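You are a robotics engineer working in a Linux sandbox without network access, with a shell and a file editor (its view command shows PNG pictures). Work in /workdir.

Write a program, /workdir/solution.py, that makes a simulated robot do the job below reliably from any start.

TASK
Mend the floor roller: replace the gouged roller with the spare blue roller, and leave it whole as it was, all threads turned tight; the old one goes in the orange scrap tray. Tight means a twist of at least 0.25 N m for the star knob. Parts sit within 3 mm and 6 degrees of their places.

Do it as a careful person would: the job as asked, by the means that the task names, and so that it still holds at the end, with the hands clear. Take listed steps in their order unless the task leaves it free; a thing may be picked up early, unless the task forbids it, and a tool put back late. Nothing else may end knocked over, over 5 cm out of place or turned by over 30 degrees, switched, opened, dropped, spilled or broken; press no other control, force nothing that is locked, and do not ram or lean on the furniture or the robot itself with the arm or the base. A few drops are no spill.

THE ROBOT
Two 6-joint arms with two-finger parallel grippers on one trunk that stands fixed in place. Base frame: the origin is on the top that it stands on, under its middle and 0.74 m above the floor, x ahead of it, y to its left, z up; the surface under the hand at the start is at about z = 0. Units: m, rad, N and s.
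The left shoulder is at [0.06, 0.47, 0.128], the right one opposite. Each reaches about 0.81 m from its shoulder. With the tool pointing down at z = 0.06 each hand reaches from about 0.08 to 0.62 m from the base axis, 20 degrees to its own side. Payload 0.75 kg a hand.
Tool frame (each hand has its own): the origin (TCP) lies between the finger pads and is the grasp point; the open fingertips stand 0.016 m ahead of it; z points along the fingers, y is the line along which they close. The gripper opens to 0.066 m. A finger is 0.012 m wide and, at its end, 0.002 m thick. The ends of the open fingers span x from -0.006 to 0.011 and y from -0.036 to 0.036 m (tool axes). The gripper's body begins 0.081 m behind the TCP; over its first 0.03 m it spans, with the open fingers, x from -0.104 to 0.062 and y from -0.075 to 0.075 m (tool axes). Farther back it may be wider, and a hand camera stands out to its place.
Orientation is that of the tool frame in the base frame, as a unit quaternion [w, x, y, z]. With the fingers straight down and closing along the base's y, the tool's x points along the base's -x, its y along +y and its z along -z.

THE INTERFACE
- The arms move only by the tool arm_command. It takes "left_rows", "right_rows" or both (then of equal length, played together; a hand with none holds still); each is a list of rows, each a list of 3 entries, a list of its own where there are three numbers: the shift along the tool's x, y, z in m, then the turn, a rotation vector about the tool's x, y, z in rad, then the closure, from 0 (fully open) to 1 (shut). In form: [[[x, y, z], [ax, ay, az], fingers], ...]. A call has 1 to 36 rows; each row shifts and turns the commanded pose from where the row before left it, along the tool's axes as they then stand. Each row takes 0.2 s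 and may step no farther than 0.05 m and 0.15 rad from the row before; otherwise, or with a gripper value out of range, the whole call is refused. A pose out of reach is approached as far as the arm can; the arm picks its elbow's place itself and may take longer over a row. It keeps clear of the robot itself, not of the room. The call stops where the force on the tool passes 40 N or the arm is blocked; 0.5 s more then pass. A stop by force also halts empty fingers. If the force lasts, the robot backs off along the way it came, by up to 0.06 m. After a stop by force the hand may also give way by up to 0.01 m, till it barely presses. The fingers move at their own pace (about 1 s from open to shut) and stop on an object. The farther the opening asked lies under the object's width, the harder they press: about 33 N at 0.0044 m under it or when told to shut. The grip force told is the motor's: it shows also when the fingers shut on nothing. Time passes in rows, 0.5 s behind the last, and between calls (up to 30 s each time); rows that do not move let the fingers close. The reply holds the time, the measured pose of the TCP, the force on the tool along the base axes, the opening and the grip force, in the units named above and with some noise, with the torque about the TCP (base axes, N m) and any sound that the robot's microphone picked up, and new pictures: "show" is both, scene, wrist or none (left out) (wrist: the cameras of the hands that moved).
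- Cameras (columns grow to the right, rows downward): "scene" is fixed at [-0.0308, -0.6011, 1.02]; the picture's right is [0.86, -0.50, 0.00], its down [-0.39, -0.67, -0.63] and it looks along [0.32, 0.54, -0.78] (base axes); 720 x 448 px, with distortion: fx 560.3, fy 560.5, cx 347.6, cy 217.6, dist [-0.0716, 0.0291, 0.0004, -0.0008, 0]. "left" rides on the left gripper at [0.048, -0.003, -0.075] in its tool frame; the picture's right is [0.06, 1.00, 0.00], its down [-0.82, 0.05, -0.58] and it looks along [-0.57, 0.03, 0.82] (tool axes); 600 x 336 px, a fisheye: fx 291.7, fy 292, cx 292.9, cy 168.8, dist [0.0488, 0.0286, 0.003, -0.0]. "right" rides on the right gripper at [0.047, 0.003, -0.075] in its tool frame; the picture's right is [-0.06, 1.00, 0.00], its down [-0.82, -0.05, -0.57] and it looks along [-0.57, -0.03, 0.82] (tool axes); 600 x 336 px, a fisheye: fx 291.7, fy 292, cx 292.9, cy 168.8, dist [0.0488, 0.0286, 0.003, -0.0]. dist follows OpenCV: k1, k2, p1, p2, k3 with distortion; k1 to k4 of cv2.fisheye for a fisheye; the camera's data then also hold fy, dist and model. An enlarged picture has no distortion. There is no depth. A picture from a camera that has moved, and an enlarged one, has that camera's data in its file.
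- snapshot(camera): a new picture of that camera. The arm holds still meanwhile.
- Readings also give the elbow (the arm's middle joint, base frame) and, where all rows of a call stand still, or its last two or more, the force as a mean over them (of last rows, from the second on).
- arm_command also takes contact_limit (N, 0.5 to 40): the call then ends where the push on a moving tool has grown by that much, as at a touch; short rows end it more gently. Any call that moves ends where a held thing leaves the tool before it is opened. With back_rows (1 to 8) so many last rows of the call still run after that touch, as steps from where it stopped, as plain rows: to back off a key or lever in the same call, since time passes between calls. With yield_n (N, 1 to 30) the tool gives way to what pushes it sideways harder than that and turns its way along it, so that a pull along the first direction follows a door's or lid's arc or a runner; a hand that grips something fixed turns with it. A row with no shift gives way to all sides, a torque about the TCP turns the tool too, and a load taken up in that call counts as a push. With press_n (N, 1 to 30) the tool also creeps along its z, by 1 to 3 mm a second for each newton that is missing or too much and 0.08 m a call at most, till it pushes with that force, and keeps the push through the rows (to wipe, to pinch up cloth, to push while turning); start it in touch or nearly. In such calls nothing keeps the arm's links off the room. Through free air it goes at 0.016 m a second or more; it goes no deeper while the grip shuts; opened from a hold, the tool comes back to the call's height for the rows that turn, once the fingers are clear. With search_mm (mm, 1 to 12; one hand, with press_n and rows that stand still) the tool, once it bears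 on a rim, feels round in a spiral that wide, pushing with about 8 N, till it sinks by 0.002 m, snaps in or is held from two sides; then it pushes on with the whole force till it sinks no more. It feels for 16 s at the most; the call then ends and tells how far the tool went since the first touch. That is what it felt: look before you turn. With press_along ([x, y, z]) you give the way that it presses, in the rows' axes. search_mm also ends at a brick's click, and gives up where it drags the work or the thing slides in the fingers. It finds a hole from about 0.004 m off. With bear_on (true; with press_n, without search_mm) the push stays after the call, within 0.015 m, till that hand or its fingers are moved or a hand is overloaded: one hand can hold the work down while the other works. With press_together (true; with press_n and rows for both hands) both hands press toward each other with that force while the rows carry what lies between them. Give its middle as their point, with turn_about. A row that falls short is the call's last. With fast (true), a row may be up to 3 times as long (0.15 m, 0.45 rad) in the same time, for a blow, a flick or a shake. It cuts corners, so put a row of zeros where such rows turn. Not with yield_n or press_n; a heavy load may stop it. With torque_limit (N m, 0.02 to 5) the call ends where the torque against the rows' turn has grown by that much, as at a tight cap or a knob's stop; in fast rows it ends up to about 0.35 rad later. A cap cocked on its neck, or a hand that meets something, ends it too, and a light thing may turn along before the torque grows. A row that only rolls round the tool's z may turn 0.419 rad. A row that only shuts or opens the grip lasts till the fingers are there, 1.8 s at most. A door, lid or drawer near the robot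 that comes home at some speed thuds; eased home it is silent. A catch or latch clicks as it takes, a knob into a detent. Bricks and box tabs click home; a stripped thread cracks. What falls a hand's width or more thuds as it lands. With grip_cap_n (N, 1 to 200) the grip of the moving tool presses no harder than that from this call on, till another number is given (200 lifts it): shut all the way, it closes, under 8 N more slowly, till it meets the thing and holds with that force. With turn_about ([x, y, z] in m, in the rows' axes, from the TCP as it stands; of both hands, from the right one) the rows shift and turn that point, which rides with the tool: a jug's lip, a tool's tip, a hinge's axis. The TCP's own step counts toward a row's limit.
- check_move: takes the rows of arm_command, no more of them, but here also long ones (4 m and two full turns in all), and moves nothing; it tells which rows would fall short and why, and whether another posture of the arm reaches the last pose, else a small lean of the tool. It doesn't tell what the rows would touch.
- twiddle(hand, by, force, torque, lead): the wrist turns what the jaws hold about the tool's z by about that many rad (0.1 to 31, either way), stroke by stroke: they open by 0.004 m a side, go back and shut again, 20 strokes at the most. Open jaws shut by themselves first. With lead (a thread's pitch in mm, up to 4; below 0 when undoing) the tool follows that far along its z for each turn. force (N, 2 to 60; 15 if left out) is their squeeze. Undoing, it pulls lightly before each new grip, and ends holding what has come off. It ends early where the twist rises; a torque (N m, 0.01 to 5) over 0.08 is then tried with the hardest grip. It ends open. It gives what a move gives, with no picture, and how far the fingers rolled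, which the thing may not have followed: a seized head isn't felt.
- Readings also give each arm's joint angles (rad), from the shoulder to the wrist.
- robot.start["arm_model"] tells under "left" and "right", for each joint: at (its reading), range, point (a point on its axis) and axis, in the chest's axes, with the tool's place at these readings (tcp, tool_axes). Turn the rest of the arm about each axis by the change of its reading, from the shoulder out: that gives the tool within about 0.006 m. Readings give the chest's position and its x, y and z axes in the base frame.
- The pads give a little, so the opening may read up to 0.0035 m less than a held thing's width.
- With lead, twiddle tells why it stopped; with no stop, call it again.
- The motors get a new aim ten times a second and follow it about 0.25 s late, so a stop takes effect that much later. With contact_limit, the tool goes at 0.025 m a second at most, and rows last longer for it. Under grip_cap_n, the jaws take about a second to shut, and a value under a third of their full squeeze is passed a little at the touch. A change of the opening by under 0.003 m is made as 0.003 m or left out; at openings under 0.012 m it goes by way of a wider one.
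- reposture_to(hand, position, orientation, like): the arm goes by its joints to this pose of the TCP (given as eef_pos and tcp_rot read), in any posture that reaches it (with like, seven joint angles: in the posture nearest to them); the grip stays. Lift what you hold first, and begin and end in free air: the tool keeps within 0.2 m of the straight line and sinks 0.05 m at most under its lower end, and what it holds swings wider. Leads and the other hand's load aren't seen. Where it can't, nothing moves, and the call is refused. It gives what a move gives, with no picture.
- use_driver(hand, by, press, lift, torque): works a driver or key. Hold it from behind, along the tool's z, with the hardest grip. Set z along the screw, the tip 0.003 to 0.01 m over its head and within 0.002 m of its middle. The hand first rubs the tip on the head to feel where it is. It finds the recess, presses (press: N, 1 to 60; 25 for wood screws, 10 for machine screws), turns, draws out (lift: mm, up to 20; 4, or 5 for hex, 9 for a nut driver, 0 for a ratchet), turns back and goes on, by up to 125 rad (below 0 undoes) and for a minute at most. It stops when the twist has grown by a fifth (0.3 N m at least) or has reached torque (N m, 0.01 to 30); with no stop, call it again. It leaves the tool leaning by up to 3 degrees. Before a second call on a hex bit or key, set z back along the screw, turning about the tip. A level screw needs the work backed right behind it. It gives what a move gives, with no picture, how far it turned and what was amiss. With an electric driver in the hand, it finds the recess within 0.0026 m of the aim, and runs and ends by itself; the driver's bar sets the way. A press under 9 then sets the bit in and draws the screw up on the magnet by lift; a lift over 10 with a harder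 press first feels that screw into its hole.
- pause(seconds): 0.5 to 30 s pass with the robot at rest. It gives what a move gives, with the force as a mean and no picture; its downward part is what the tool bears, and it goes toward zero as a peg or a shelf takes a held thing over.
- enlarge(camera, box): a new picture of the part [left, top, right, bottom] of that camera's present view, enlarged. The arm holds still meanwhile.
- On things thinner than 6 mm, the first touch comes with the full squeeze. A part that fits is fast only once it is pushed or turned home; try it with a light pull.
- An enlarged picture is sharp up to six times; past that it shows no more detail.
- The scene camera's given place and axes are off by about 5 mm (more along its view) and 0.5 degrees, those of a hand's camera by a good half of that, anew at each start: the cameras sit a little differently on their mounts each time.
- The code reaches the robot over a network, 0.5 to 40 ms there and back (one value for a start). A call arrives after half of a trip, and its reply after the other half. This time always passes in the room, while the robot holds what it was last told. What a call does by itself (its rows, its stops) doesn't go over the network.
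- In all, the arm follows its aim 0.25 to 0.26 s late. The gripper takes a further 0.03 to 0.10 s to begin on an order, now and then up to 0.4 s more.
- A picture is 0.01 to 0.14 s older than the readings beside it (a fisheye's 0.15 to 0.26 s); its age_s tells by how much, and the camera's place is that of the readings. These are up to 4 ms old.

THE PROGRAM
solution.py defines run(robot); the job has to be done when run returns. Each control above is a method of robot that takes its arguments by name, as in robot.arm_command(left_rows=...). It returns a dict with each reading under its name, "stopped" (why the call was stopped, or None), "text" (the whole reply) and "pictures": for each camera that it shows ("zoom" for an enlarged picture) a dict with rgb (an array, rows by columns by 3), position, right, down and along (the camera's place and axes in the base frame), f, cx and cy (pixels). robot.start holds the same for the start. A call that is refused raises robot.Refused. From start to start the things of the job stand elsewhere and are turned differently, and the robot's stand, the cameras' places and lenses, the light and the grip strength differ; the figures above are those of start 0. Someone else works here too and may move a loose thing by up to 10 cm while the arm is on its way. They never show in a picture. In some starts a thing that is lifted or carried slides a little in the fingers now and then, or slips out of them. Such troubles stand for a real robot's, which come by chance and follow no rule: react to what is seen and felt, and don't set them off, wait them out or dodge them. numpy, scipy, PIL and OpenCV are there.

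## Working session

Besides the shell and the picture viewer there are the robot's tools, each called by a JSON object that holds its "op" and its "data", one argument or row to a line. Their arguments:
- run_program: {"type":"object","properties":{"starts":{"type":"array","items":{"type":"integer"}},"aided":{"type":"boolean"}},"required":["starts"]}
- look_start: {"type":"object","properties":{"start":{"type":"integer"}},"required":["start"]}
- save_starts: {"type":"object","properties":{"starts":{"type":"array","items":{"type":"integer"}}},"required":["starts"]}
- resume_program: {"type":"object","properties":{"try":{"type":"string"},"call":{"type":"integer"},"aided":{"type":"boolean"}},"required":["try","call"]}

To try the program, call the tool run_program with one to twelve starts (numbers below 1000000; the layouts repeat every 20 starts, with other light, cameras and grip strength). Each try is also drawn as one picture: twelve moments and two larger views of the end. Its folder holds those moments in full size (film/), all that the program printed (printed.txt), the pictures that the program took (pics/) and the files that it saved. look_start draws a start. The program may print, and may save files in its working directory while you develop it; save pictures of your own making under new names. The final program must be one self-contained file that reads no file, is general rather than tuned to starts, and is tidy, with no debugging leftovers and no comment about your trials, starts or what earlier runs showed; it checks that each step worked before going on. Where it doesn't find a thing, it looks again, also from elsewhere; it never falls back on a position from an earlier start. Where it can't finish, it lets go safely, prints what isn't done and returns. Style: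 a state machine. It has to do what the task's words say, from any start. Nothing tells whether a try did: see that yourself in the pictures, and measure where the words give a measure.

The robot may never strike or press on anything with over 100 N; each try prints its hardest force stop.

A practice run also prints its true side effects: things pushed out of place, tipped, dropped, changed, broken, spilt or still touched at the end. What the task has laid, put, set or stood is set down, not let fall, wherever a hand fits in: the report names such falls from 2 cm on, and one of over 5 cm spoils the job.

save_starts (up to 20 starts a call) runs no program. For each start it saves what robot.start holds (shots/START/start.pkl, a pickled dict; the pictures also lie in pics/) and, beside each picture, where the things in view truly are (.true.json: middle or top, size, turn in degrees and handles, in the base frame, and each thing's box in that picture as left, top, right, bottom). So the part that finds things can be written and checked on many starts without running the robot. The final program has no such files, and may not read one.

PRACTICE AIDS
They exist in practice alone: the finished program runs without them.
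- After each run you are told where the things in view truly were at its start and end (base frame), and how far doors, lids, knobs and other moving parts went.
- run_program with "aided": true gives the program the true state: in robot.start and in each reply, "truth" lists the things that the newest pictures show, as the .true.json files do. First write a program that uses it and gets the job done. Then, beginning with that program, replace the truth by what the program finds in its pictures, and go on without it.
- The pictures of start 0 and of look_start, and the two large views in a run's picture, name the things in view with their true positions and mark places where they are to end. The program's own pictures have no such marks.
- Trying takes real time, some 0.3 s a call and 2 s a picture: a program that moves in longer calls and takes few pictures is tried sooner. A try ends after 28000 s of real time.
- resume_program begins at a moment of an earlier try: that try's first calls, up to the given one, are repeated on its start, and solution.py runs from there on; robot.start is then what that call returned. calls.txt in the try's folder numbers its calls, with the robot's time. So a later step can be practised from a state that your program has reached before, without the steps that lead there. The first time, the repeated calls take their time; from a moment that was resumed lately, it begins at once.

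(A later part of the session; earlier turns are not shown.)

```bash
cd /workdir && cat src/j_job.py
```

```text
# ---------------------------------------------------------------- the job

SWING = 60 * DEG              # of the hand to either side, as it turns the knob
RISE = 1.25 * MM / 3          # of the knob in one such stroke
THREAD_TOP = 0.2267           # the knob's underside where its thread begins to bite
CLEAR = STUD_TOP + 0.012      # a part's underside when it is clear of the axle
TIGHT = 0.4                   # the twist (N m) at which the knob is left
GOALS = {'table': 'aside', 'tray': 'in the scrap tray', 'axle': 'on the axle'}
TRIES = 6                     # setbacks allowed for each step

# Places of the tool, with heading and tilt, for the left arm; the right arm's are their mirror images.
REST = (0.3, 0.47, 0.36, 180, -10)
LOOKOUTS = [(0.22, 0.32, 0.37, -15, 45), (0.17, 0.17, 0.37, -10, 45)]
MORE_LOOKOUTS = [(0.33, 0.2, 0.37, -25, 45), (0.12, 0.24, 0.37, -20, 30)]


def station(arm, x, y, z, heading, tilt):
    side = arm.chain.side
    return pose((x, side * y, z), tool_axes(side * heading * DEG, tilt * DEG))


class Job:
    """A state machine: each state is a method that does one step, checks it, and gives the next state."""

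    def __init__(self, robot):
        self.robot = robot
        self.site = site = Workplace(robot)
        self.moves = [(site.knob, 'table'), (site.plate, 'table'), (site.roller, 'table'), (site.spacer, 'table'),
                      (site.gouged, 'tray'), (site.spare, 'axle'), (site.spacer, 'axle'), (site.roller, 'axle'),
                      (site.plate, 'axle'), (site.knob, 'axle')]
        self.arm = site.arms[1]
        self.target = None
        self.surveyed = self.given_up = False
        self.setbacks = 0

    @property
    def part(self):
        return self.moves[0][0]

    @property
    def goal(self):
        return self.moves[0][1]

    def run(self, state):
        while state:
            try:
                state = state()
            except (Setback, self.robot.Refused) as trouble:
                print('Setback in %s: %s' % (state.__name__, trouble))
                self.setbacks += 1
                state = self.recover if self.setbacks <= TRIES and self.moves else self.give_up

    # ------------------------------------------------------------ getting about

    def travel(self, target, rest=2):
        arm = self.arm
        balls = hand_balls(arm.opening)
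        if arm.load:
            balls = np.vstack([balls, load_balls(arm.load.kind, arm.hold)])
        arm.follow(route(arm, target, balls, self.site.obstacles()), rest)

    def retire(self):
        self.travel(station(self.arm, *REST), 0)

    def use(self, arm):
        """One arm works at a time; the other waits over its own base."""
        if arm is not self.arm:
            self.retire()
            self.arm = arm

    def look_round(self, lookouts):
        views = []
        for lookout in lookouts:
            self.travel(station(self.arm, *lookout))
            views.append(self.site.overview(self.arm))
        return views

    def look_down_on(self, place, height):
        """Brings the hand's camera over a place, and tells whether that is in reach."""
        arm, obstacles, best = self.arm, self.site.obstacles(), (30.0, None)
        for heading, (back, tilt) in itertools.product(np.arange(0, 360, 20) * DEG, ((0.05, 40), (0.11, 50))):
            tool = placed(*place, 0, heading) @ pose((-back, 0, height), tool_axes(0, tilt * DEG))
            cost = strain(arm, [tool], hand_balls(OPEN), obstacles)
            if cost < best[0]:
                best = min(best, (cost + 5 * back + 0.3 * np.linalg.norm(arm.posture(tool) - arm.q), tool), key=FIRST)
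        if best[1] is not None:
            self.travel(best[1])
        return best[1] is not None

    def held_height(self):
        return (inverse(self.site.jig) @ self.arm.tool @ self.arm.hold)[2, 3]

    def holding(self, kind):
        return abs(self.arm.opening - kind.width + 0.001) < 0.004 and self.arm.squeeze > 10

    # ------------------------------------------------------------ states: finding things

    def begin(self):
        for arm in self.site.arms:
            arm.reposture(arm.posture(station(arm, *REST)))
        return self.survey

    def survey(self):
        """Looks over the table from both hands, and finds the jig, the tray and the spare."""
        site = self.site
        views = [site.overview()]
        for arm in site.arms[::-1]:
            self.use(arm)
            views += self.look_round(LOOKOUTS + MORE_LOOKOUTS * (self.setbacks > 0))
            if not site.sight_fingers(arm):
                raise Setback('the fingers do not show in the %s camera' % arm.name)
            for place in [site.jig[:2, 3]] if site.jig_found else find_stacks(views):
                if not self.look_down_on(place, 0.34):
                    continue
                if not site.jig_found:
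                    site.discover_jig(arm, place)
                if site.jig_found and site.sight_jig(arm):
                    break
            else:
                raise Setback('the floor roller does not show')
        site.tray = find_tray(views)
        if site.tray is None:
            raise Setback('the scrap tray does not show')
        spares = find_loose(views, ROLLERS, MIDDLE & ~site.taken(0.015))
        if not spares:
            raise Setback('the spare roller does not show')
        site.spare.where, site.spare.frame = 'table', spares[0]
        site.chart(views)
        self.surveyed, self.setbacks = True, 0
        return self.plan

    def search(self):
        """Looks for a part that is not where it was: first round its last place, then all over the table."""
        site, part = self.site, self.part
        last = part.frame[:2, 3]
        part.where = 'unknown'
        views = []
        for arm, lookouts in ((self.arm, None), (self.arm, LOOKOUTS), (site.arms[self.arm is site.arms[0]], LOOKOUTS)):
            self.use(arm)
            if lookouts:
                views += self.look_round(lookouts + MORE_LOOKOUTS)
            else:
                self.look_down_on(last, 0.3)
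                views += [site.overview(arm), site.overview()]
            if self.goal == 'tray' and find_tray(views) is not None:
                site.tray = find_tray(views)
            frames = find_loose(views, part.kind, ~site.taken(0.005, ['tray']))
            for frame in sorted(frames, key=lambda f: np.linalg.norm(f[:2, 3] - last) > 0.13):
                in_tray = bool(footprint(TRAY, site.tray, 0.0, frame[:2, 3]))
                if self.look_down_on(frame[:2, 3], 0.2):
                    found = site.sight_standing(arm, part, shifted(frame, UP * TRAY_FLOOR * in_tray), 0.012)
                    if found is not None:
                        part.where, part.frame, part.doubt = 'tray' if in_tray else 'table', found, 0.006
                        return self.check if part.where == self.goal else self.plan
        raise Setback('the %s does not show' % part.name)

    # ------------------------------------------------------------ states: planning

    def easiest(self, arm, where, frames, obstacles):
        """Of frames that the part may have, the one at which the arm handles it best, with the cost of that."""
        kind, best = self.part.kind, (math.inf, None)
        steps = [np.eye(4), placed(0, 0, kind.standoff)]
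        if where == 'axle':
            steps += [placed(0, 0, CLEAR - self.part.seat, yaw) for yaw in ((-SWING, SWING) if kind is KNOBS else (0,))]
        for frame in frames:
            if where != 'axle' or abs(yaw_of(frame)) <= kind.leeway:
                poses = [self.site.absolute(where, frame) @ step @ kind.grasp for step in steps]
                cost = strain(arm, poses, hand_balls(kind.opening), obstacles)
                if cost < math.inf:
                    cost += 0.03 * np.mean([arm.posture(tool)[5] ** 2 for tool in poses])
                best = min(best, (cost, frame), key=FIRST)
        return best

    def easiest_take(self, arm):
        part = self.part
        obstacles = self.site.obstacles([part, part.where])
        frames = [part.frame @ turn for turn in part.kind.turns]
        as_it_was = self.easiest(arm, part.where, frames[:1], obstacles)
        if part is self.site.plate and as_it_was[0] < 20:
            return as_it_was
        return self.easiest(arm, part.where, frames, obstacles)

    def easiest_put(self, arm):
        site, part = self.site, self.part
        obstacles = site.obstacles([part, self.goal])
        if self.goal == 'axle':
            return self.easiest(arm, 'axle', [placed(0, 0, part.seat) @ turn for turn in turns(36)], obstacles)
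        if self.goal == 'tray':
            return self.easiest(arm, 'tray', [shifted(site.tray, UP * TRAY_FLOOR) @ turn for turn in turns(24)], obstacles)
        margin = obstacles.away[..., 0] - part.kind.radius
        free = MIDDLE & (GRID[..., 0] > 0.03) & (margin > 0.03) & (mean_under(site.bare, stamp((0, 0, 0, 0.05))) > 0.97)
        free &= np.linalg.norm(GRID - arm.chain.shoulder[:2], axis=-1) > 0.25
        costs = np.linalg.norm(GRID - site.jig[:2, 3], axis=-1) / 0.25 + (np.maximum(0.08 - margin, 0) / 0.04) ** 2
        costs += np.maximum(0.05 - arm.chain.side * (GRID[..., 1] - site.jig[1, 3]), 0) / 0.1
        if site.spare.where == 'table':
            costs += (np.maximum(0.17 - np.linalg.norm(GRID - site.spare.frame[:2, 3], axis=-1), 0) / 0.06) ** 2
        best = math.inf, None
        for place in itertools.islice(peaks(-costs - 100 * ~free, -50, 0.025), 60):
            if costs[cell_of(place)] < best[0]:
                frames = [placed(*place) @ turn @ pose(-part.kind.middle * [1, 1, 0]) for turn in turns(12)]
                cost, frame = self.easiest(arm, 'table', frames, obstacles)
                best = min(best, (cost + costs[cell_of(place)], frame), key=FIRST)
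        return best

    def retarget(self):
        cost, self.target = self.easiest_put(self.arm)
        if cost == math.inf:
            raise Setback('there is no place in reach for the %s' % self.part.name)

    def plan(self):
        """Chooses the arm for the next move, and how it takes the part and puts it down."""
        part, options = self.part, []
        for arm in self.site.arms:
            take, put = self.easiest_take(arm), self.easiest_put(arm)
            options.append((take[0] + put[0] + 0.7 * (arm is not self.arm), arm, take[1], put[1]))
        cost, arm, frame, self.target = min(options, key=FIRST)
        if cost == math.inf:
            raise Setback('no arm can move the %s' % part.name)
        part.frame = frame
        if part.handler is not arm:
            part.doubt = max(part.doubt, 0.008)
        self.use(arm)
        return self.find

    # ------------------------------------------------------------ states: taking a part

    def find(self):
        """Looks at the part from just above, till it is where the hand expects it."""
        site, arm, part = self.site, self.arm, self.part
        arm.width = part.kind.opening
        for _ in range(3):
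            self.travel(shifted(site.spot(part), UP * part.kind.standoff) @ part.kind.grasp)
            before = inverse(arm.tool) @ site.spot(part)
            if part.where == 'axle':
                view = site.sight_jig(arm)
                if not view:
                    raise Setback('the floor roller does not show')
                if part is site.knob:
                    self.sight_knob()
            else:
                found = site.sight_standing(arm, part, part.frame, part.doubt)
                if found is None:
                    return self.search
                part.frame, part.doubt = found, 0.002
            if np.linalg.norm(difference(before, inverse(arm.tool) @ site.spot(part))[:3]) < 0.005:
                return self.grasp
        raise Setback('the %s does not stay in one place' % part.name)

    def sight_knob(self):
        knob = self.site.knob
        found = self.site.sight_seated(self.arm, knob)
        if found is None:
            raise Setback('the knob does not show on its stud')
        knob.frame = placed(0, 0, found[2, 3], yaw_of(found))

    def grasp(self):
        site, arm, part = self.site, self.arm, self.part
        tool = site.spot(part) @ part.kind.grasp
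        arm.move(shifted(tool, UP * 0.008), 0.012)
        arm.settle(shifted(tool, UP * 0.008), 1.5 * MM, tries=2)
        arm.move(tool, 0.004, free=False)
        if np.linalg.norm(arm.tool[:3, 3] - tool[:3, 3]) > 0.004:
            raise Setback('the fingers do not get round the %s' % part.name)
        arm.grip(0.0)
        if not self.holding(part.kind):
            raise Setback('the fingers have not caught the %s' % part.name)
        if part is site.knob and part.where == 'axle':
            return self.screw if self.goal == 'axle' else self.unscrew
        self.take_up(site.spot(part))
        return self.lift

    def take_up(self, frame):
        """Notes that the part is in the hand, which has drawn it to the middle between the fingers."""
        arm, part = self.arm, self.part
        arm.load, arm.hold = part, inverse(arm.tool) @ frame
        arm.hold[1, 3] -= carry(arm.hold, part.kind.middle)[1]
        part.where, part.frame = 'hand', frame

    def over_axle(self):
        return np.linalg.norm((inverse(self.site.jig) @ self.arm.tool @ self.arm.hold)[:2, 3]) < 0.015

    def lift(self):
        arm = self.arm
        rise = max(CLEAR + 0.003 - self.held_height(), 0.005) if self.over_axle() else 0.03
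        arm.follow(climb(arm, arm.tool, arm.tool[2, 3] + rise, 0.012))
        if not self.holding(self.part.kind) or self.over_axle() and self.held_height() < STUD_TOP + 0.004:
            raise Setback('the %s has not come up' % self.part.name)
        return self.bring

    # ------------------------------------------------------------ states: putting a part

    def tool_for(self, height, shift=(0, 0, 0), yaw=0.0):
        """The tool's pose with the held part over its target, its underside at a height."""
        frame = self.target @ placed(0, 0, height - self.target[2, 3], yaw)
        return shifted(self.site.absolute(self.goal, frame), shift) @ inverse(self.arm.hold)

    def bring(self):
        """Carries the part to just above its target, and looks at how it lies in the hand."""
        site, arm = self.site, self.arm
        self.travel(self.tool_for(CLEAR if self.goal == 'axle' else 0.045))
        if not site.sight_load(arm):
            raise Setback('the %s does not show in the hand' % self.part.name)
        if self.goal != 'axle':
            return self.search_tray if self.goal == 'tray' and not site.tray_in_place(arm) else self.set_down
        site.sight_jig(arm)
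        return self.thread_on

    def search_tray(self):
        """Finds the tray where it has been moved to; if this arm cannot reach it, the roller is set aside first."""
        site = self.site
        views = self.look_round(LOOKOUTS + MORE_LOOKOUTS) + [site.overview()]
        tray = find_tray(views)
        if tray is None:
            raise Setback('the scrap tray does not show')
        site.tray = tray
        self.setbacks += 1
        if self.setbacks > TRIES:
            return self.give_up
        if self.easiest_put(self.arm)[0] > 20:
            self.moves.insert(0, (self.part, 'table'))
        self.retarget()
        return self.bring

    def set_down(self):
        """Lowers the part till the table or the tray bears it."""
        arm, floor = self.arm, self.target[2, 3]
        arm.move(self.tool_for(floor + 0.012), 0.012)
        for height in floor - np.arange(0.002, 0.02, 0.004):
            arm.move(self.tool_for(height), 0.004, free=False)
            reached = (arm.tool @ arm.hold)[2, 3]
            if reached > floor + 0.011:
                raise Setback('something is in the way of the %s' % self.part.name)
            if reached > height + 0.0025:
                return self.release
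        raise Setback('the %s finds nothing to stand on' % self.part.name)

    def thread_on(self):
        """Lowers the part over the stud and down to its seat; the knob only as far as its thread."""
        arm, part = self.arm, self.part
        above = self.tool_for(STUD_TOP + 0.004)
        arm.move(above, 0.006)
        arm.settle(above, 0.9 * MM, arm.hold[:3, 3])
        for rim in part.kind.rims:
            self.pass_rim(rim)
        if part is self.site.knob:
            return self.start_thread
        arm.move(self.tool_for(part.seat + 0.003), 0.01, free=False)
        arm.move(self.tool_for(part.seat - 0.002), 0.003, free=False)
        if abs(self.held_height() - part.seat) > 0.003:
            raise Setback('the %s does not get down to its seat' % part.name)
        return self.release

    def pass_rim(self, rim):
        """Lowers the part past an edge that it may catch on; if it does, slides it about on it till it drops."""
        arm = self.arm
        if self.held_height() > rim + 0.008:
            arm.move(self.tool_for(rim + 0.002), 0.006, free=False)
        arm.move(self.tool_for(rim - 0.006), 0.003, free=False)
        for radius in (2 * MM, 3.5 * MM, 5 * MM, None):
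            if self.held_height() < rim - 0.003:
                return
            if not radius:
                raise Setback('the %s does not go over the axle' % self.part.name)
            shifts = [radius * min(1, (k + 1) / 4) * np.array([math.cos(a), math.sin(a), 0])
                      for k, a in enumerate(np.arange(14) * 40 * DEG)]
            if rim == PIN_TOP:
                poses = [self.tool_for(rim - 0.004, yaw=shift[1] / PIN_X) for shift in shifts]
            else:
                poses = [self.tool_for(rim - 0.004, shift) for shift in shifts]
            arm.follow(arm.postures(poses + [self.tool_for(rim - 0.006)]), free=False)

    def release(self):
        """Lets go of the part and draws the hand up."""
        site, arm, part = self.site, self.arm, self.part
        if arm.load:
            frame = arm.tool @ arm.hold
            part.frame = self.target if self.goal == 'axle' else placed(*frame[:3, 3], yaw_of(frame))
            part.where, part.doubt, part.handler, arm.load = self.goal, 0.002, arm, None
        arm.follow([arm.q, part.kind.opening], free=False)
        arm.move(shifted(arm.tool, UP * part.kind.standoff), 0.012, rest=2)
        return self.check

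    def check(self):
        """Looks whether the part is where it belongs."""
        site, arm, part = self.site, self.arm, self.part
        if self.goal == 'axle':
            found = site.sight_seated(arm, part) if site.sight_jig(arm, part) else None
            if found is None or np.linalg.norm(found[:3, 3] - [0, 0, part.seat]) > 0.003:
                raise Setback('the %s does not show on its seat' % part.name)
        else:
            found = site.sight_standing(arm, part, part.frame, part.doubt)
            if found is None:
                return self.search
            part.frame = found
        self.moves.pop(0)
        self.setbacks = 0
        return self.plan if self.moves else self.finish

    # ------------------------------------------------------------ states: the knob

    def arc(self, yaws, heights, step, hold=None):
        """Tool poses that turn the knob between two yaws while its underside goes between two heights."""
        grasp = KNOBS.grasp if hold is None else inverse(hold)
        yaws = yaws[0], yaws[0] + wrap(yaws[1] - yaws[0])
        count = max(1, math.ceil(abs(yaws[1] - yaws[0]) / step))
        return [self.site.jig @ placed(0, 0, z, yaw) @ grasp
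                for yaw, z in np.linspace((yaws[0], heights[0]), (yaws[1], heights[1]), count + 1)[1:]]

    def knob_pose(self, yaw, height):
        return self.site.jig @ placed(0, 0, height, yaw) @ KNOBS.grasp

    def go_back(self, end, begin, height, rest=0):
        """Lets go of the knob and turns the hand back for another stroke."""
        poses = [self.knob_pose(end, height)] * 2 + [KNOBS.opening] + self.arc((end, begin), (height, height), 17 * DEG)
        self.arm.follow(self.arm.postures(poses), rest, free=False, fast=True)

    def unscrew(self):
        """Turns the knob stroke by stroke, pulling lightly, till it comes away."""
        arm, knob = self.arm, self.site.knob
        middle, gives = yaw_of(knob.frame), []
        begin, end = middle, middle + SWING
        for _ in range(30):
            height = min(knob.frame[2, 3] + RISE * (end - begin) / (2 * SWING), THREAD_TOP + 0.001)
            poses = self.arc((begin, end), (knob.frame[2, 3], height + 0.006), 17 * DEG)
            arm.follow(arm.postures([0.0] + poses), 1, free=False, fast=True)
            knob.frame = placed(0, 0, height, middle)
            if not self.holding(KNOBS):
                raise Setback('the fingers have lost the knob')
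            gives.append(arm.tool[2, 3] - self.knob_pose(end, height)[2, 3])
            if len(gives) == 1 and height > knob.seat + 0.003 or gives[-1] > np.median(gives) + 0.0025 or height > THREAD_TOP:
                before = arm.tool[2, 3]
                arm.move(self.knob_pose(end, height + 0.013), 0.004, free=False)
                if arm.tool[2, 3] - before > 0.004:
                    self.take_up(arm.tool @ inverse(KNOBS.grasp))
                    arm.follow(arm.postures(self.arc((end, middle), (CLEAR, CLEAR), 8 * DEG)))
                    return self.lift
            begin = middle - SWING
            self.go_back(end, begin, height)
        raise Setback('the knob does not come off')

    def start_thread(self):
        """Presses the knob lightly on its stud and gives it its first stroke."""
        arm, knob = self.arm, self.site.knob
        middle = yaw_of(self.target)
        arm.move(self.tool_for(THREAD_TOP - 0.003), 0.003, free=False)
        poses = self.arc((middle, middle - SWING), (THREAD_TOP - 0.003,) * 2, 8 * DEG, arm.hold)
        arm.follow(arm.postures(poses), free=False)
        if self.held_height() > THREAD_TOP + 0.002:
            raise Setback('the knob does not go over its stud')
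        knob.where, knob.frame, arm.load = 'axle', placed(0, 0, THREAD_TOP, middle), None
        self.go_back(middle - SWING, middle, THREAD_TOP, 2)
        self.sight_knob()
        return self.screw

    def screw(self):
        """Turns the knob down stroke by stroke; the last ones are slow and end where it is tight."""
        arm, knob = self.arm, self.site.knob
        middle = yaw_of(knob.frame)
        begin, end = middle, middle - SWING
        for stroke in range(1, 40):
            height = knob.frame[2, 3]
            near = height < knob.seat + 0.002
            poses = self.arc((begin, end), (height, height - 0.002), (6 if near else 17) * DEG)
            if near:
                arm.grip(0.0)
                if arm.drive(arm.postures(poses), torque_limit=TIGHT):
                    arm.follow([arm.q, KNOBS.opening], free=False)
                    self.go_back(yaw_of(inverse(self.site.jig) @ arm.tool @ inverse(KNOBS.grasp)), middle, knob.seat)
                    knob.frame = placed(0, 0, knob.seat, middle)
                    return self.release
            else:
                arm.follow(arm.postures([0.0] + poses), free=False, fast=True)
            if not self.holding(KNOBS):
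                raise Setback('the fingers have lost the knob')
            knob.frame = placed(0, 0, max(height - RISE, knob.seat), middle)
            begin = middle + SWING
            self.go_back(end, begin, knob.frame[2, 3], 2 * (stroke % 3 == 0))
            if stroke % 3 == 0:
                self.sight_knob()
        raise Setback('the knob does not get tight')

    # ------------------------------------------------------------ states: setbacks and the end

    def recover(self):
        """After a setback: goes on with a part that is still in the hand, or else frees the hand and looks anew."""
        site, arm, part = self.site, self.arm, self.part
        if not self.surveyed:
            return self.survey
        if arm.load and self.holding(part.kind):
            if self.goal == 'axle' and self.setbacks % 3 == 0:
                self.moves.insert(0, (part, 'table'))
            elif self.goal == 'table' and self.target is not None:
                site.bare &= ~footprint(part.kind.outline, self.target)
            self.retarget()
            return self.lift
        if arm.load:
            part.where, part.frame, arm.load = 'unknown', arm.tool @ arm.hold, None
        arm.follow([arm.q, part.kind.opening] + climb(arm, arm.tool, arm.tool[2, 3] + 0.04), free=False)
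        near_jig = np.linalg.norm(site.spot(part)[:2, 3] - site.jig[:2, 3]) < 0.05
        return self.search_axle if near_jig else self.search if part.where == 'unknown' else self.plan

    def search_axle(self):
        """Looks whether the part is on the axle, on its seat or caught higher up."""
        site, arm, part = self.site, self.arm, self.part
        self.look_down_on(site.jig[:2, 3], 0.33)
        view = site.sight_jig(arm, part)
        if not view:
            raise Setback('the floor roller does not show')
        last, yaw = site.spot(part), yaw_of(part.frame) * (part.where == 'axle')
        for height in (part.seat,) + (part.kind.rims or (THREAD_TOP,)):
            part.where, part.frame = 'axle', placed(0, 0, height, yaw)
            found = site.sight_seated(arm, part, view)
            if found is not None:
                part.frame = placed(0, 0, found[2, 3], yaw_of(found)) if part is site.knob else part.frame
                seated = self.goal == 'axle' and height == part.seat and part is not site.knob
                return self.check if seated else self.plan
        part.where, part.frame = 'unknown', last
        return self.search

    def give_up(self):
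        """Tells what is not done, and sets down what is in the hand."""
        arm, first = self.arm, not self.given_up
        if first:
            print('Not done: %s.' % '; '.join('putting the %s %s' % (part.name, GOALS[goal]) for part, goal in self.moves))
            self.given_up, self.setbacks = True, TRIES - 2
        if arm.load and first:
            self.moves = [(arm.load, 'table')]
            cost, self.target = self.easiest_put(arm)
            if cost < math.inf:
                return self.lift
        with contextlib.suppress(Setback, self.robot.Refused):
            if arm.load:
                arm.drive(climb(arm, pose((*arm.tool[:2, 3], 0), arm.tool[:3, :3]), arm.tool[2, 3])[::-1], contact_limit=20)
                arm.load = None
            arm.drive([arm.q, OPEN] + climb(arm, arm.tool, 0.3))
            self.retire()

    def finish(self):
        self.retire()
        if not self.given_up:
            print('The floor roller is mended.')


def run(robot):
    job = Job(robot)
    job.run(job.begin)
```

```bash
cd /workdir && cat src/a_geometry.py src/c_kinematics.py src/d_shapes.py src/e_arm.py
```

```text
import contextlib
import dataclasses
import itertools
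import math
import operator

import cv2
import numpy as np
from scipy.optimize import least_squares
from scipy.spatial import ConvexHull
from scipy.spatial.transform import Rotation

MM = 0.001
DEG = math.pi / 180
UP = np.array([0.0, 0.0, 1.0])
FIRST = operator.itemgetter(0)


# ---------------------------------------------------------------- poses (4 x 4 matrices)

def pose(position=(0, 0, 0), rotation=None):
    out = np.eye(4)
    out[:3, 3] = position
    if rotation is not None:
        out[:3, :3] = rotation
    return out


def spin(vector):
    return cv2.Rodrigues(np.asarray(vector, float))[0]


def spin_vector(rotation):
    return Rotation.from_matrix(rotation).as_rotvec()


def placed(x, y, z=0.0, yaw=0.0):
    return pose((x, y, z), spin(UP * yaw))


def inverse(frame):
    return pose(-frame[:3, :3].T @ frame[:3, 3], frame[:3, :3].T)


def carry(frame, points):
    return np.asarray(points, float) @ frame[:3, :3].T + frame[:3, 3]


def nudge(twist):
    """The pose of a small shift and turn, given as six numbers."""
    return pose(twist[:3], spin(twist[3:]))


def difference(a, b):
    """The twist that leads from pose a to pose b, in a's axes."""
    step = inverse(a) @ b
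    return np.concatenate([step[:3, 3], spin_vector(step[:3, :3])])


def skew(v):
    return np.array([[0, -v[2], v[1]], [v[2], 0, -v[0]], [-v[1], v[0], 0]])


def adjoint(frame):
    """Takes a twist given in a frame's own axes to the axes that the frame is given in."""
    out = np.zeros((6, 6))
    out[:3, :3] = out[3:, 3:] = frame[:3, :3]
    out[:3, 3:] = skew(frame[:3, 3]) @ frame[:3, :3]
    return out


def spread(shift, turn):
    """Covariance of a twist from its standard deviations."""
    return np.diag(np.concatenate([np.broadcast_to(shift, 3), np.broadcast_to(turn, 3)]) ** 2.0)


def shifted(frame, shift):
    return pose(frame[:3, 3] + shift, frame[:3, :3])


def wrap(angle, period=2 * math.pi):
    return (angle + period / 2) % period - period / 2


def yaw_of(frame):
    return math.atan2(frame[1, 0], frame[0, 0])


def unit(v):
    return v / np.maximum(np.linalg.norm(v, axis=-1, keepdims=True), 1e-12)


# ---------------------------------------------------------------- the arm's joints

class Chain:
    """An arm's six joints: base turn, shoulder, elbow, forearm roll, wrist bend, hand roll."""

    def __init__(self, start, name):
        model = start['arm_model'][name]
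        point = np.array(model['point']) + start['chest position']
        self.side = 1 if point[1, 1] > 0 else -1
        self.shoulder = point[1]
        self.limits = np.array(model['range'])[[0, 1, 3, 4, 5, 6]]
        self.upper = float(np.linalg.norm(point[3] - point[1]))
        self.fore = float(np.linalg.norm(point[5] - point[3]))
        self.hand = float(np.linalg.norm(np.array(model['tcp']) + start['chest position'] - point[5]))
        self.crook = math.acos((point[3, 2] - point[1, 2]) / self.upper) * self._leaning(point, model) - model['at'][1]

    @staticmethod
    def _leaning(point, model):
        return np.sign(np.cross(model['axis'][1], UP) @ (point[3] - point[1]))

    def frames(self, q):
        """Tool pose, and a point on and the direction of each joint's axis."""
        def about_y(a):
            return np.array([[math.cos(a), 0, math.sin(a)], [0, 1, 0], [-math.sin(a), 0, math.cos(a)]])

        def about_z(a):
            return np.array([[math.cos(a), -math.sin(a), 0], [math.sin(a), math.cos(a), 0], [0, 0, 1]])

        turn = about_z(-self.side * q[0])
        elbow = self.shoulder + self.upper * (turn @ about_y(q[1] + self.crook))[:, 2]
        forearm = turn @ about_y(q[1] + q[2]) @ about_z(-self.side * q[3])
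        wrist = elbow + self.fore * forearm[:, 2]
        tool = forearm @ about_y(q[4]) @ about_z(-self.side * q[5])
        points = np.array([self.shoulder, self.shoulder, elbow, wrist, wrist, wrist])
        axes = np.array([-self.side * UP, turn[:, 1], turn[:, 1], -self.side * forearm[:, 2], forearm[:, 1],
                         -self.side * tool[:, 2]])
        return pose(wrist + self.hand * tool[:, 2], tool), points, axes

    def forward(self, q):
        return self.frames(q)[0]

    def jacobian(self, q):
        """Twist of the tool, in its own axes, by each joint."""
        tool, points, axes = self.frames(q)
        return np.vstack([(np.cross(axes, tool[:3, 3] - points) @ tool[:3, :3]).T, (axes @ tool[:3, :3]).T])

    def solve(self, tool, near=None):
        """Joint angles with the elbow up and the wrist bent forward; None where the pose is too far off."""
        way = tool[:3, 3] - self.hand * tool[:3, 2] - self.shoulder
        span = np.linalg.norm(way)
        if not 0.05 < span < self.upper + self.fore:
            return None
        base = -self.side * math.atan2(way[1], way[0])
        lift = math.acos((self.upper ** 2 + span ** 2 - self.fore ** 2) / (2 * self.upper * span))
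        bend = math.pi - math.acos((self.upper ** 2 + self.fore ** 2 - span ** 2) / (2 * self.upper * self.fore))
        q = np.array([base, math.acos(way[2] / span) - lift - self.crook, bend + self.crook, 0, 0, 0])
        rest = self.forward(q)[:3, :3].T @ tool[:3, :3]
        q[3] = -self.side * math.atan2(rest[1, 2], rest[0, 2])
        q[4] = math.acos(np.clip(rest[2, 2], -1, 1))
        q[5] = -self.side * math.atan2(rest[2, 1], -rest[2, 0])
        if near is not None:
            q[3::2] = near[3::2] + wrap(q[3::2] - near[3::2])
        return q

    def room(self, q):
        """How far (rad) a posture is from the joints' ends and from a straight elbow or wrist."""
        return min((q - self.limits[:, 0]).min(), (self.limits[:, 1] - q).min(), q[2] - self.crook, q[4] - 0.1)


# ---------------------------------------------------------------- the shapes of the work (m)

def knob_ring(z, inset=0.0):
    a = np.linspace(0, 2 * math.pi, 48, endpoint=False)
    radius = 0.0188 + 0.0012 * np.cos(6 * a) - inset
    return np.column_stack([radius * np.cos(a), radius * np.sin(a), np.full(48, z)])


def lying(points, z):
    """Turns an upright cylinder so that it lies along x at height z."""
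    return points[:, ::-1] + [0, 0, z]


def moved(shape, frame, seen=True):
    """A copy of a shape at another place; one that is not seen only hides."""
    return [Solid(carry(frame, s.corners), s.look if seen else None, s.creases) if isinstance(s, Solid)
            else Mark(carry(frame, s.corners), s.look if seen else None) for s in shape]


PIN_X, POST_TOP, PIN_TOP, STUD_TOP = 0.042, 0.211, 0.221, 0.230
TRAY, TRAY_FLOOR, TRAY_RIM = (-0.075, 0.075, 0.06, 0.0), 0.004, 0.03

# Loose parts have their origin under the middle of the hole that takes the axle.
ROLLER = [Solid(cylinder(0.025, 0, 0.058, 0.002), 'blue'), Mark(ring(0.0068, 0.058, count=24), 'dark')]
SPACER = [Solid(cylinder(0.019, 0, 0.008, 0.0005), 'bright'), Mark(ring(0.0068, 0.008, count=24), 'any')]
PLATE = [Solid(block((-0.016, 0.058), (-0.016, 0.016), (0, 0.008)), 'any', True),
         Mark(ring(0.0046, 0.008, 0.0, count=24), 'any'), Mark(ring(0.0046, 0.008, PIN_X, count=24), 'any')]
KNOB = [Solid(np.vstack([knob_ring(0.0114, 0.0027), knob_ring(0.0141), knob_ring(0.0253), knob_ring(0.028, 0.0027)]), 'any'),
        Solid(cylinder(0.0097, 0, 0.014, count=24), 'any')]

# The roller's frame in its wooden jig: origin on the table under the axle, x along the handle.
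FRAME = [Solid(block((-0.045, 0.2), (-0.05, 0.05), (0, 0.0116)), 'bright', True),
         Solid(block((-0.028, 0.05), (-0.029, 0.029), (0.011, 0.019))),
         Solid(block((0.038, 0.075), (-0.03, 0.03), (0.011, 0.052))),
         Solid(block((0.1597, 0.1803), (-0.029, 0.029), (0.011, 0.104))),
         Solid(block((0.16, 0.18), (0.0115, 0.03), (0.011, 0.1284)), 'bright', True),
         Solid(block((0.16, 0.18), (-0.03, -0.0115), (0.011, 0.1284)), 'bright', True),
         Solid(lying(cylinder(0.011, 0.05, 0.22, count=24), 0.115), 'any'),
         Solid(lying(cylinder(0.018, 0.2, 0.315, count=16), 0.115)),
         Solid(block((0.034, 0.0577), (-0.0157, 0.0157), (0.012, POST_TOP)), 'any', True),
         Solid(cylinder(0.004, 0.21, PIN_TOP, 0.001, PIN_X, 24), 'any'),
         Solid(cylinder(0.006, 0.02, POST_TOP, 0.001, count=24), 'any'),
         Solid(cylinder(0.004, 0.209, STUD_TOP, 0.001, count=24), 'any'),
         Solid(cylinder(0.025, 0.02, 0.078, 0.002), 'blue'),
         Solid(cylinder(0.019, 0.078, 0.086, 0.0005), 'bright')]


def finger_shape(opening):
    """The two fingers in the tool's axes: the pointed ends, and the thick roots that only hide."""
    end = np.vstack([block((0.0086, -0.0011), (0, 0.0027), (0.016,)), block((0.0196, -0.0213), (0.0056, 0.0276), (-0.04,))])
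    root = np.array([[x, y, z] for y in (0.003, 0.05)
                     for x, z in ((0.023, -0.03), (0.032, -0.045), (0.032, -0.07), (-0.03, -0.07), (-0.019, -0.035))])
    return [Solid((corners + [0, opening / 2, 0]) * [1, side, 1], look)
            for side in (1, -1) for corners, look in ((end, 'any'), (root, None))]


# ---------------------------------------------------------------- an arm

OPEN = 0.066


class Setback(Exception):
    """A step did not work out; the job is taken up again from a fresh look."""


def tool_axes(heading, tilt):
    """The tool leaning by `tilt` from straight down toward `heading`, with its camera on the upper side."""
    z = np.array([math.sin(tilt) * math.cos(heading), math.sin(tilt) * math.sin(heading), -math.cos(tilt)])
    y = np.array([math.sin(heading), -math.cos(heading), 0.0])
    return np.column_stack([np.cross(y, z), y, z])


def line(a, b, step, turn=0.1, about=(0, 0, 0)):
    """Poses from a (left out) to b, along which the tool's point `about` goes straight."""
    begin, end = carry(a, about), carry(b, about)
    twist = spin_vector(a[:3, :3].T @ b[:3, :3])
    count = max(1, math.ceil(max(np.linalg.norm(end - begin) / step, np.linalg.norm(twist) / turn)))
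    return [pose(begin + (end - begin) * s, a[:3, :3] @ spin(twist * s)) @ pose(-np.asarray(about, float))
            for s in np.arange(1, count + 1) / count]


class Arm:
    """Drives one arm to true poses, allowing for the errors of its readings and for the friction of its joints.

    `errors` holds the joints' zero errors, their passing play, and a twist of the camera on its mount."""

    BAND = np.array([3.5, 9.5, 6.0, 2.0, 2.2, 1.6]) * 1e-3
    SAG = np.array([0.0, -11.0, -7.0, 0.0, -3.0, 0.0]) * 1e-3
    PLAY = np.array([0.08, 0.1, 0.1, 0.2, 0.15, 0.2]) * DEG

    def __init__(self, robot, name):
        self.robot, self.name = robot, name
        self.chain = Chain(robot.start, name)
        self.take(robot.start)
        self.command = self.read.copy()
        self.aim = self.q.copy()
        self.bias, self.band, self.way = self.SAG.copy(), self.BAND.copy(), np.zeros(6)
        self.width = OPEN
        self.load, self.hold = None, None
        self.lens = View(robot.start['pictures'][name])
        self.told_mount = inverse(self.read) @ self.lens.told
        self.errors = np.zeros(18)
        self.seen_at = self.q.copy()

    def take(self, reply):
        w, x, y, z = reply[self.name + '_tcp_rot']
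        self.read = pose(reply[self.name + '_eef_pos'], Rotation.from_quat([x, y, z, w]).as_matrix())
        q = np.array(reply[self.name + '_joint angles'])[[0, 1, 3, 4, 5, 6]]
        weight = np.array([10.0, 10, 10, 1, 1, 1])
        slopes = self.chain.jacobian(q) * weight[:, None]
        miss = difference(self.chain.forward(q), self.read) * weight
        self.q = q + np.linalg.solve(slopes.T @ slopes + np.eye(6), slopes.T @ miss)
        self.opening = reply[self.name + '_opening']
        self.squeeze = reply[self.name + '_gripper_force']
        self.force = np.array(reply[self.name + '_contact_force'])
        self.moment = np.array(reply[self.name + '_moment'])
        self.reply = reply

    @property
    def offsets(self):
        return self.errors[:6] + self.errors[6:12]

    @property
    def tool(self):
        return self.chain.forward(self.q + self.offsets)

    @property
    def mount(self):
        return self.told_mount @ nudge(self.errors[12:])

    @property
    def camera(self):
        return self.tool @ self.mount

    def posture(self, tool, near=None):
        """The joint readings at which the tool truly has this pose."""
        q = self.chain.solve(tool, near)
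        return None if q is None else q - self.offsets

    def play(self, aims, rest=0, **options):
        """Sends joint aims as rows, where a number in their place sets the fingers' opening."""
        rows, still = [], [0.0, 0.0, 0.0]
        for aim in aims:
            if np.isscalar(aim):
                self.width = float(np.clip(aim, 0, OPEN))
                rows.append([still, still, 1 - self.width / OPEN])
                continue
            for target in line(self.command, self.chain.forward(aim), 0.045, 0.4 if options.get('fast') else 0.145):
                step = difference(self.command, target).round(4)
                rows.append([step[:3].tolist(), step[3:].tolist(), 1 - self.width / OPEN])
                self.command = self.command @ nudge(step)
            self.aim = aim
        rows += [[still, still, 1 - self.width / OPEN]] * rest
        for first in range(0, len(rows), 36):
            self.take(self.robot.arm_command(**{self.name + '_rows': rows[first:first + 36]}, **options))
            if self.reply['stopped'] or 'out of reach' in self.reply['text']:
                self.aim, self.command = self.q.copy(), self.read.copy()
                return self.reply['stopped'] or 'out of reach'
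        return None

    def reposture(self, q):
        """Goes to a posture by the robot's own means, which leaves the commanded pose exactly known."""
        aim = q + self.bias
        command = self.chain.forward(aim)
        x, y, z, w = Rotation.from_matrix(command[:3, :3]).as_quat()
        self.take(self.robot.reposture_to(hand=self.name, position=command[:3, 3].tolist(), orientation=[w, x, y, z],
                                          like=np.insert(aim, 2, 0).tolist()))
        self.aim, self.command = (self.q.copy(), self.read.copy()) if self.reply['stopped'] else (aim, command)

    def drive(self, postures, rest=0, **options):
        """Goes through postures, with each joint's aim ahead of it by the lead that overcomes its friction."""
        aims, last = [], self.q
        self.way = np.zeros(6)
        lead = np.clip(self.aim - self.q, self.bias - self.band, self.bias + self.band)
        for q in postures:
            if not np.isscalar(q):
                going = np.abs(q - last) > 0.0006
                self.way = np.where(going, np.sign(q - last), self.way)
                lead = np.where(going, self.bias + self.way * self.band, lead)
                last = np.where(going, q, last)
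            aims.append(q if np.isscalar(q) else last + lead)
        return self.play(aims, rest, **options)

    def learn(self):
        """Notes the leads at which the joints have come to rest in free air."""
        surprise = (self.aim - self.q - self.bias - self.way * self.band) * np.abs(self.way)
        self.bias += 0.45 * surprise
        self.band = np.clip(self.band + 0.1 * surprise * self.way, 0.5 * self.BAND, 1.6 * self.BAND)

    def postures(self, poses):
        """Postures for tool poses; finger openings among them are passed on."""
        out, last = [], self.q
        for item in poses:
            if not np.isscalar(item):
                item = last = self.posture(item, last)
                if last is None or self.chain.room(last) < 0.02:
                    raise Setback('a pose is out of the %s arm\'s reach' % self.name)
            out.append(item)
        return out

    def follow(self, postures, rest=0, free=True, **options):
        """Drives through postures where nothing should stop the arm."""
        stopped = self.drive(postures, rest, **options)
        if stopped:
            raise Setback('the %s arm was stopped: %s' % (self.name, stopped))
        if free:
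            self.learn()

    def move(self, target, step=0.02, turn=0.1, rest=0, free=True, **options):
        """Moves the tool straight to a pose."""
        self.follow(self.postures(line(self.tool, target, step, turn)), rest, free, **options)

    def settle(self, target, within=1.1 * MM, point=(0, 0, 0), tries=3):
        """Corrects the pose in small steps until the tool's `point` is where the target has it."""
        for _ in range(tries):
            miss = difference(self.tool @ pose(point), target @ pose(point))
            askew = np.linalg.norm(miss[3:]) > 0.6 * DEG
            if np.linalg.norm(miss[:3]) < within and not askew:
                break
            slopes = adjoint(pose(-np.asarray(point, float))) @ self.chain.jacobian(self.q + self.offsets)
            weight = np.array([1, 1, 1, 0.1, 0.1, 0.1])
            best = None
            for joints in ([0, 1, 2, 3, 4, 5],) if askew else ([0], [1], [2], [0, 1], [0, 2], [1, 2], [0, 1, 2]):
                weight[3:] = 0.1 if askew else 0.0
                step = np.zeros(6)
                rows = slopes[:, joints] * weight[:, None]
                step[joints] = np.linalg.solve(rows.T @ rows + 1e-5 * np.eye(len(joints)), rows.T @ (miss * weight))
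                cost = np.linalg.norm((miss - slopes @ step) * weight) + 0.15 * MM * len(joints)
                if best is None or cost < best[0]:
                    best = cost, step
            self.follow([self.q + best[1]])

    def grip(self, width, **options):
        """Sets the fingers' opening."""
        self.play([width], **options)


# ---------------------------------------------------------------- what is known of arms and jig

class Calibration:
    """A Kalman filter over both arms' errors and the jig's place (x, y, z, yaw)."""

    def __init__(self, arms):
        self.arms = arms
        self.place = np.zeros(4)
        arm = np.concatenate([np.array([1.0, 0.6, 0.7, 2.5, 2.0, 2.0]) * DEG, Arm.PLAY, [2.2 * MM] * 3, [0.2 * DEG] * 3])
        self.covariance = np.diag(np.concatenate([arm, arm, [0.02, 0.02, 1 * MM, 5 * DEG]]) ** 2)

    @property
    def jig(self):
        return placed(*self.place)

    def state(self):
        return np.concatenate([arm.errors for arm in self.arms] + [self.place])

    def adopt(self, state):
        self.arms[0].errors, self.arms[1].errors, self.place = np.split(state.copy(), [18, 36])

    def age(self, arm):
        """The joints' play changes as the arm moves."""
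        keep = math.exp(-0.05 - np.linalg.norm(arm.q - arm.seen_at) / 0.6)
        part = np.arange(6, 12) + 18 * self.arms.index(arm)
        arm.errors[6:12] *= keep
        self.covariance[part] *= keep
        self.covariance[:, part] *= keep
        self.covariance[part, part] += (1 - keep ** 2) * Arm.PLAY ** 2
        arm.seen_at = arm.q.copy()

    def slopes(self, predict):
        """A predicted frame, and its twist by each number of the state."""
        state, frame, out = self.state(), predict(), np.zeros((6, 40))
        for index in range(40):
            self.adopt(state + 1e-6 * (np.arange(40) == index))
            out[:, index] = difference(frame, predict()) / 1e-6
        self.adopt(state)
        return frame, out

    def expect(self, predict):
        frame, slopes = self.slopes(predict)
        return frame, slopes @ self.covariance @ slopes.T

    def update(self, predict, fit, floor):
        noise = np.linalg.inv(fit.information + np.eye(6)) + floor
        before = self.state()
        for _ in range(3):
            frame, slopes = self.slopes(predict)
            gain = self.covariance @ slopes.T @ np.linalg.inv(slopes @ self.covariance @ slopes.T + noise)
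            self.adopt(before + gain @ (difference(frame, fit.frame) + slopes @ (self.state() - before)))
        self.covariance -= gain @ slopes @ self.covariance
        self.covariance = (self.covariance + self.covariance.T) / 2
```

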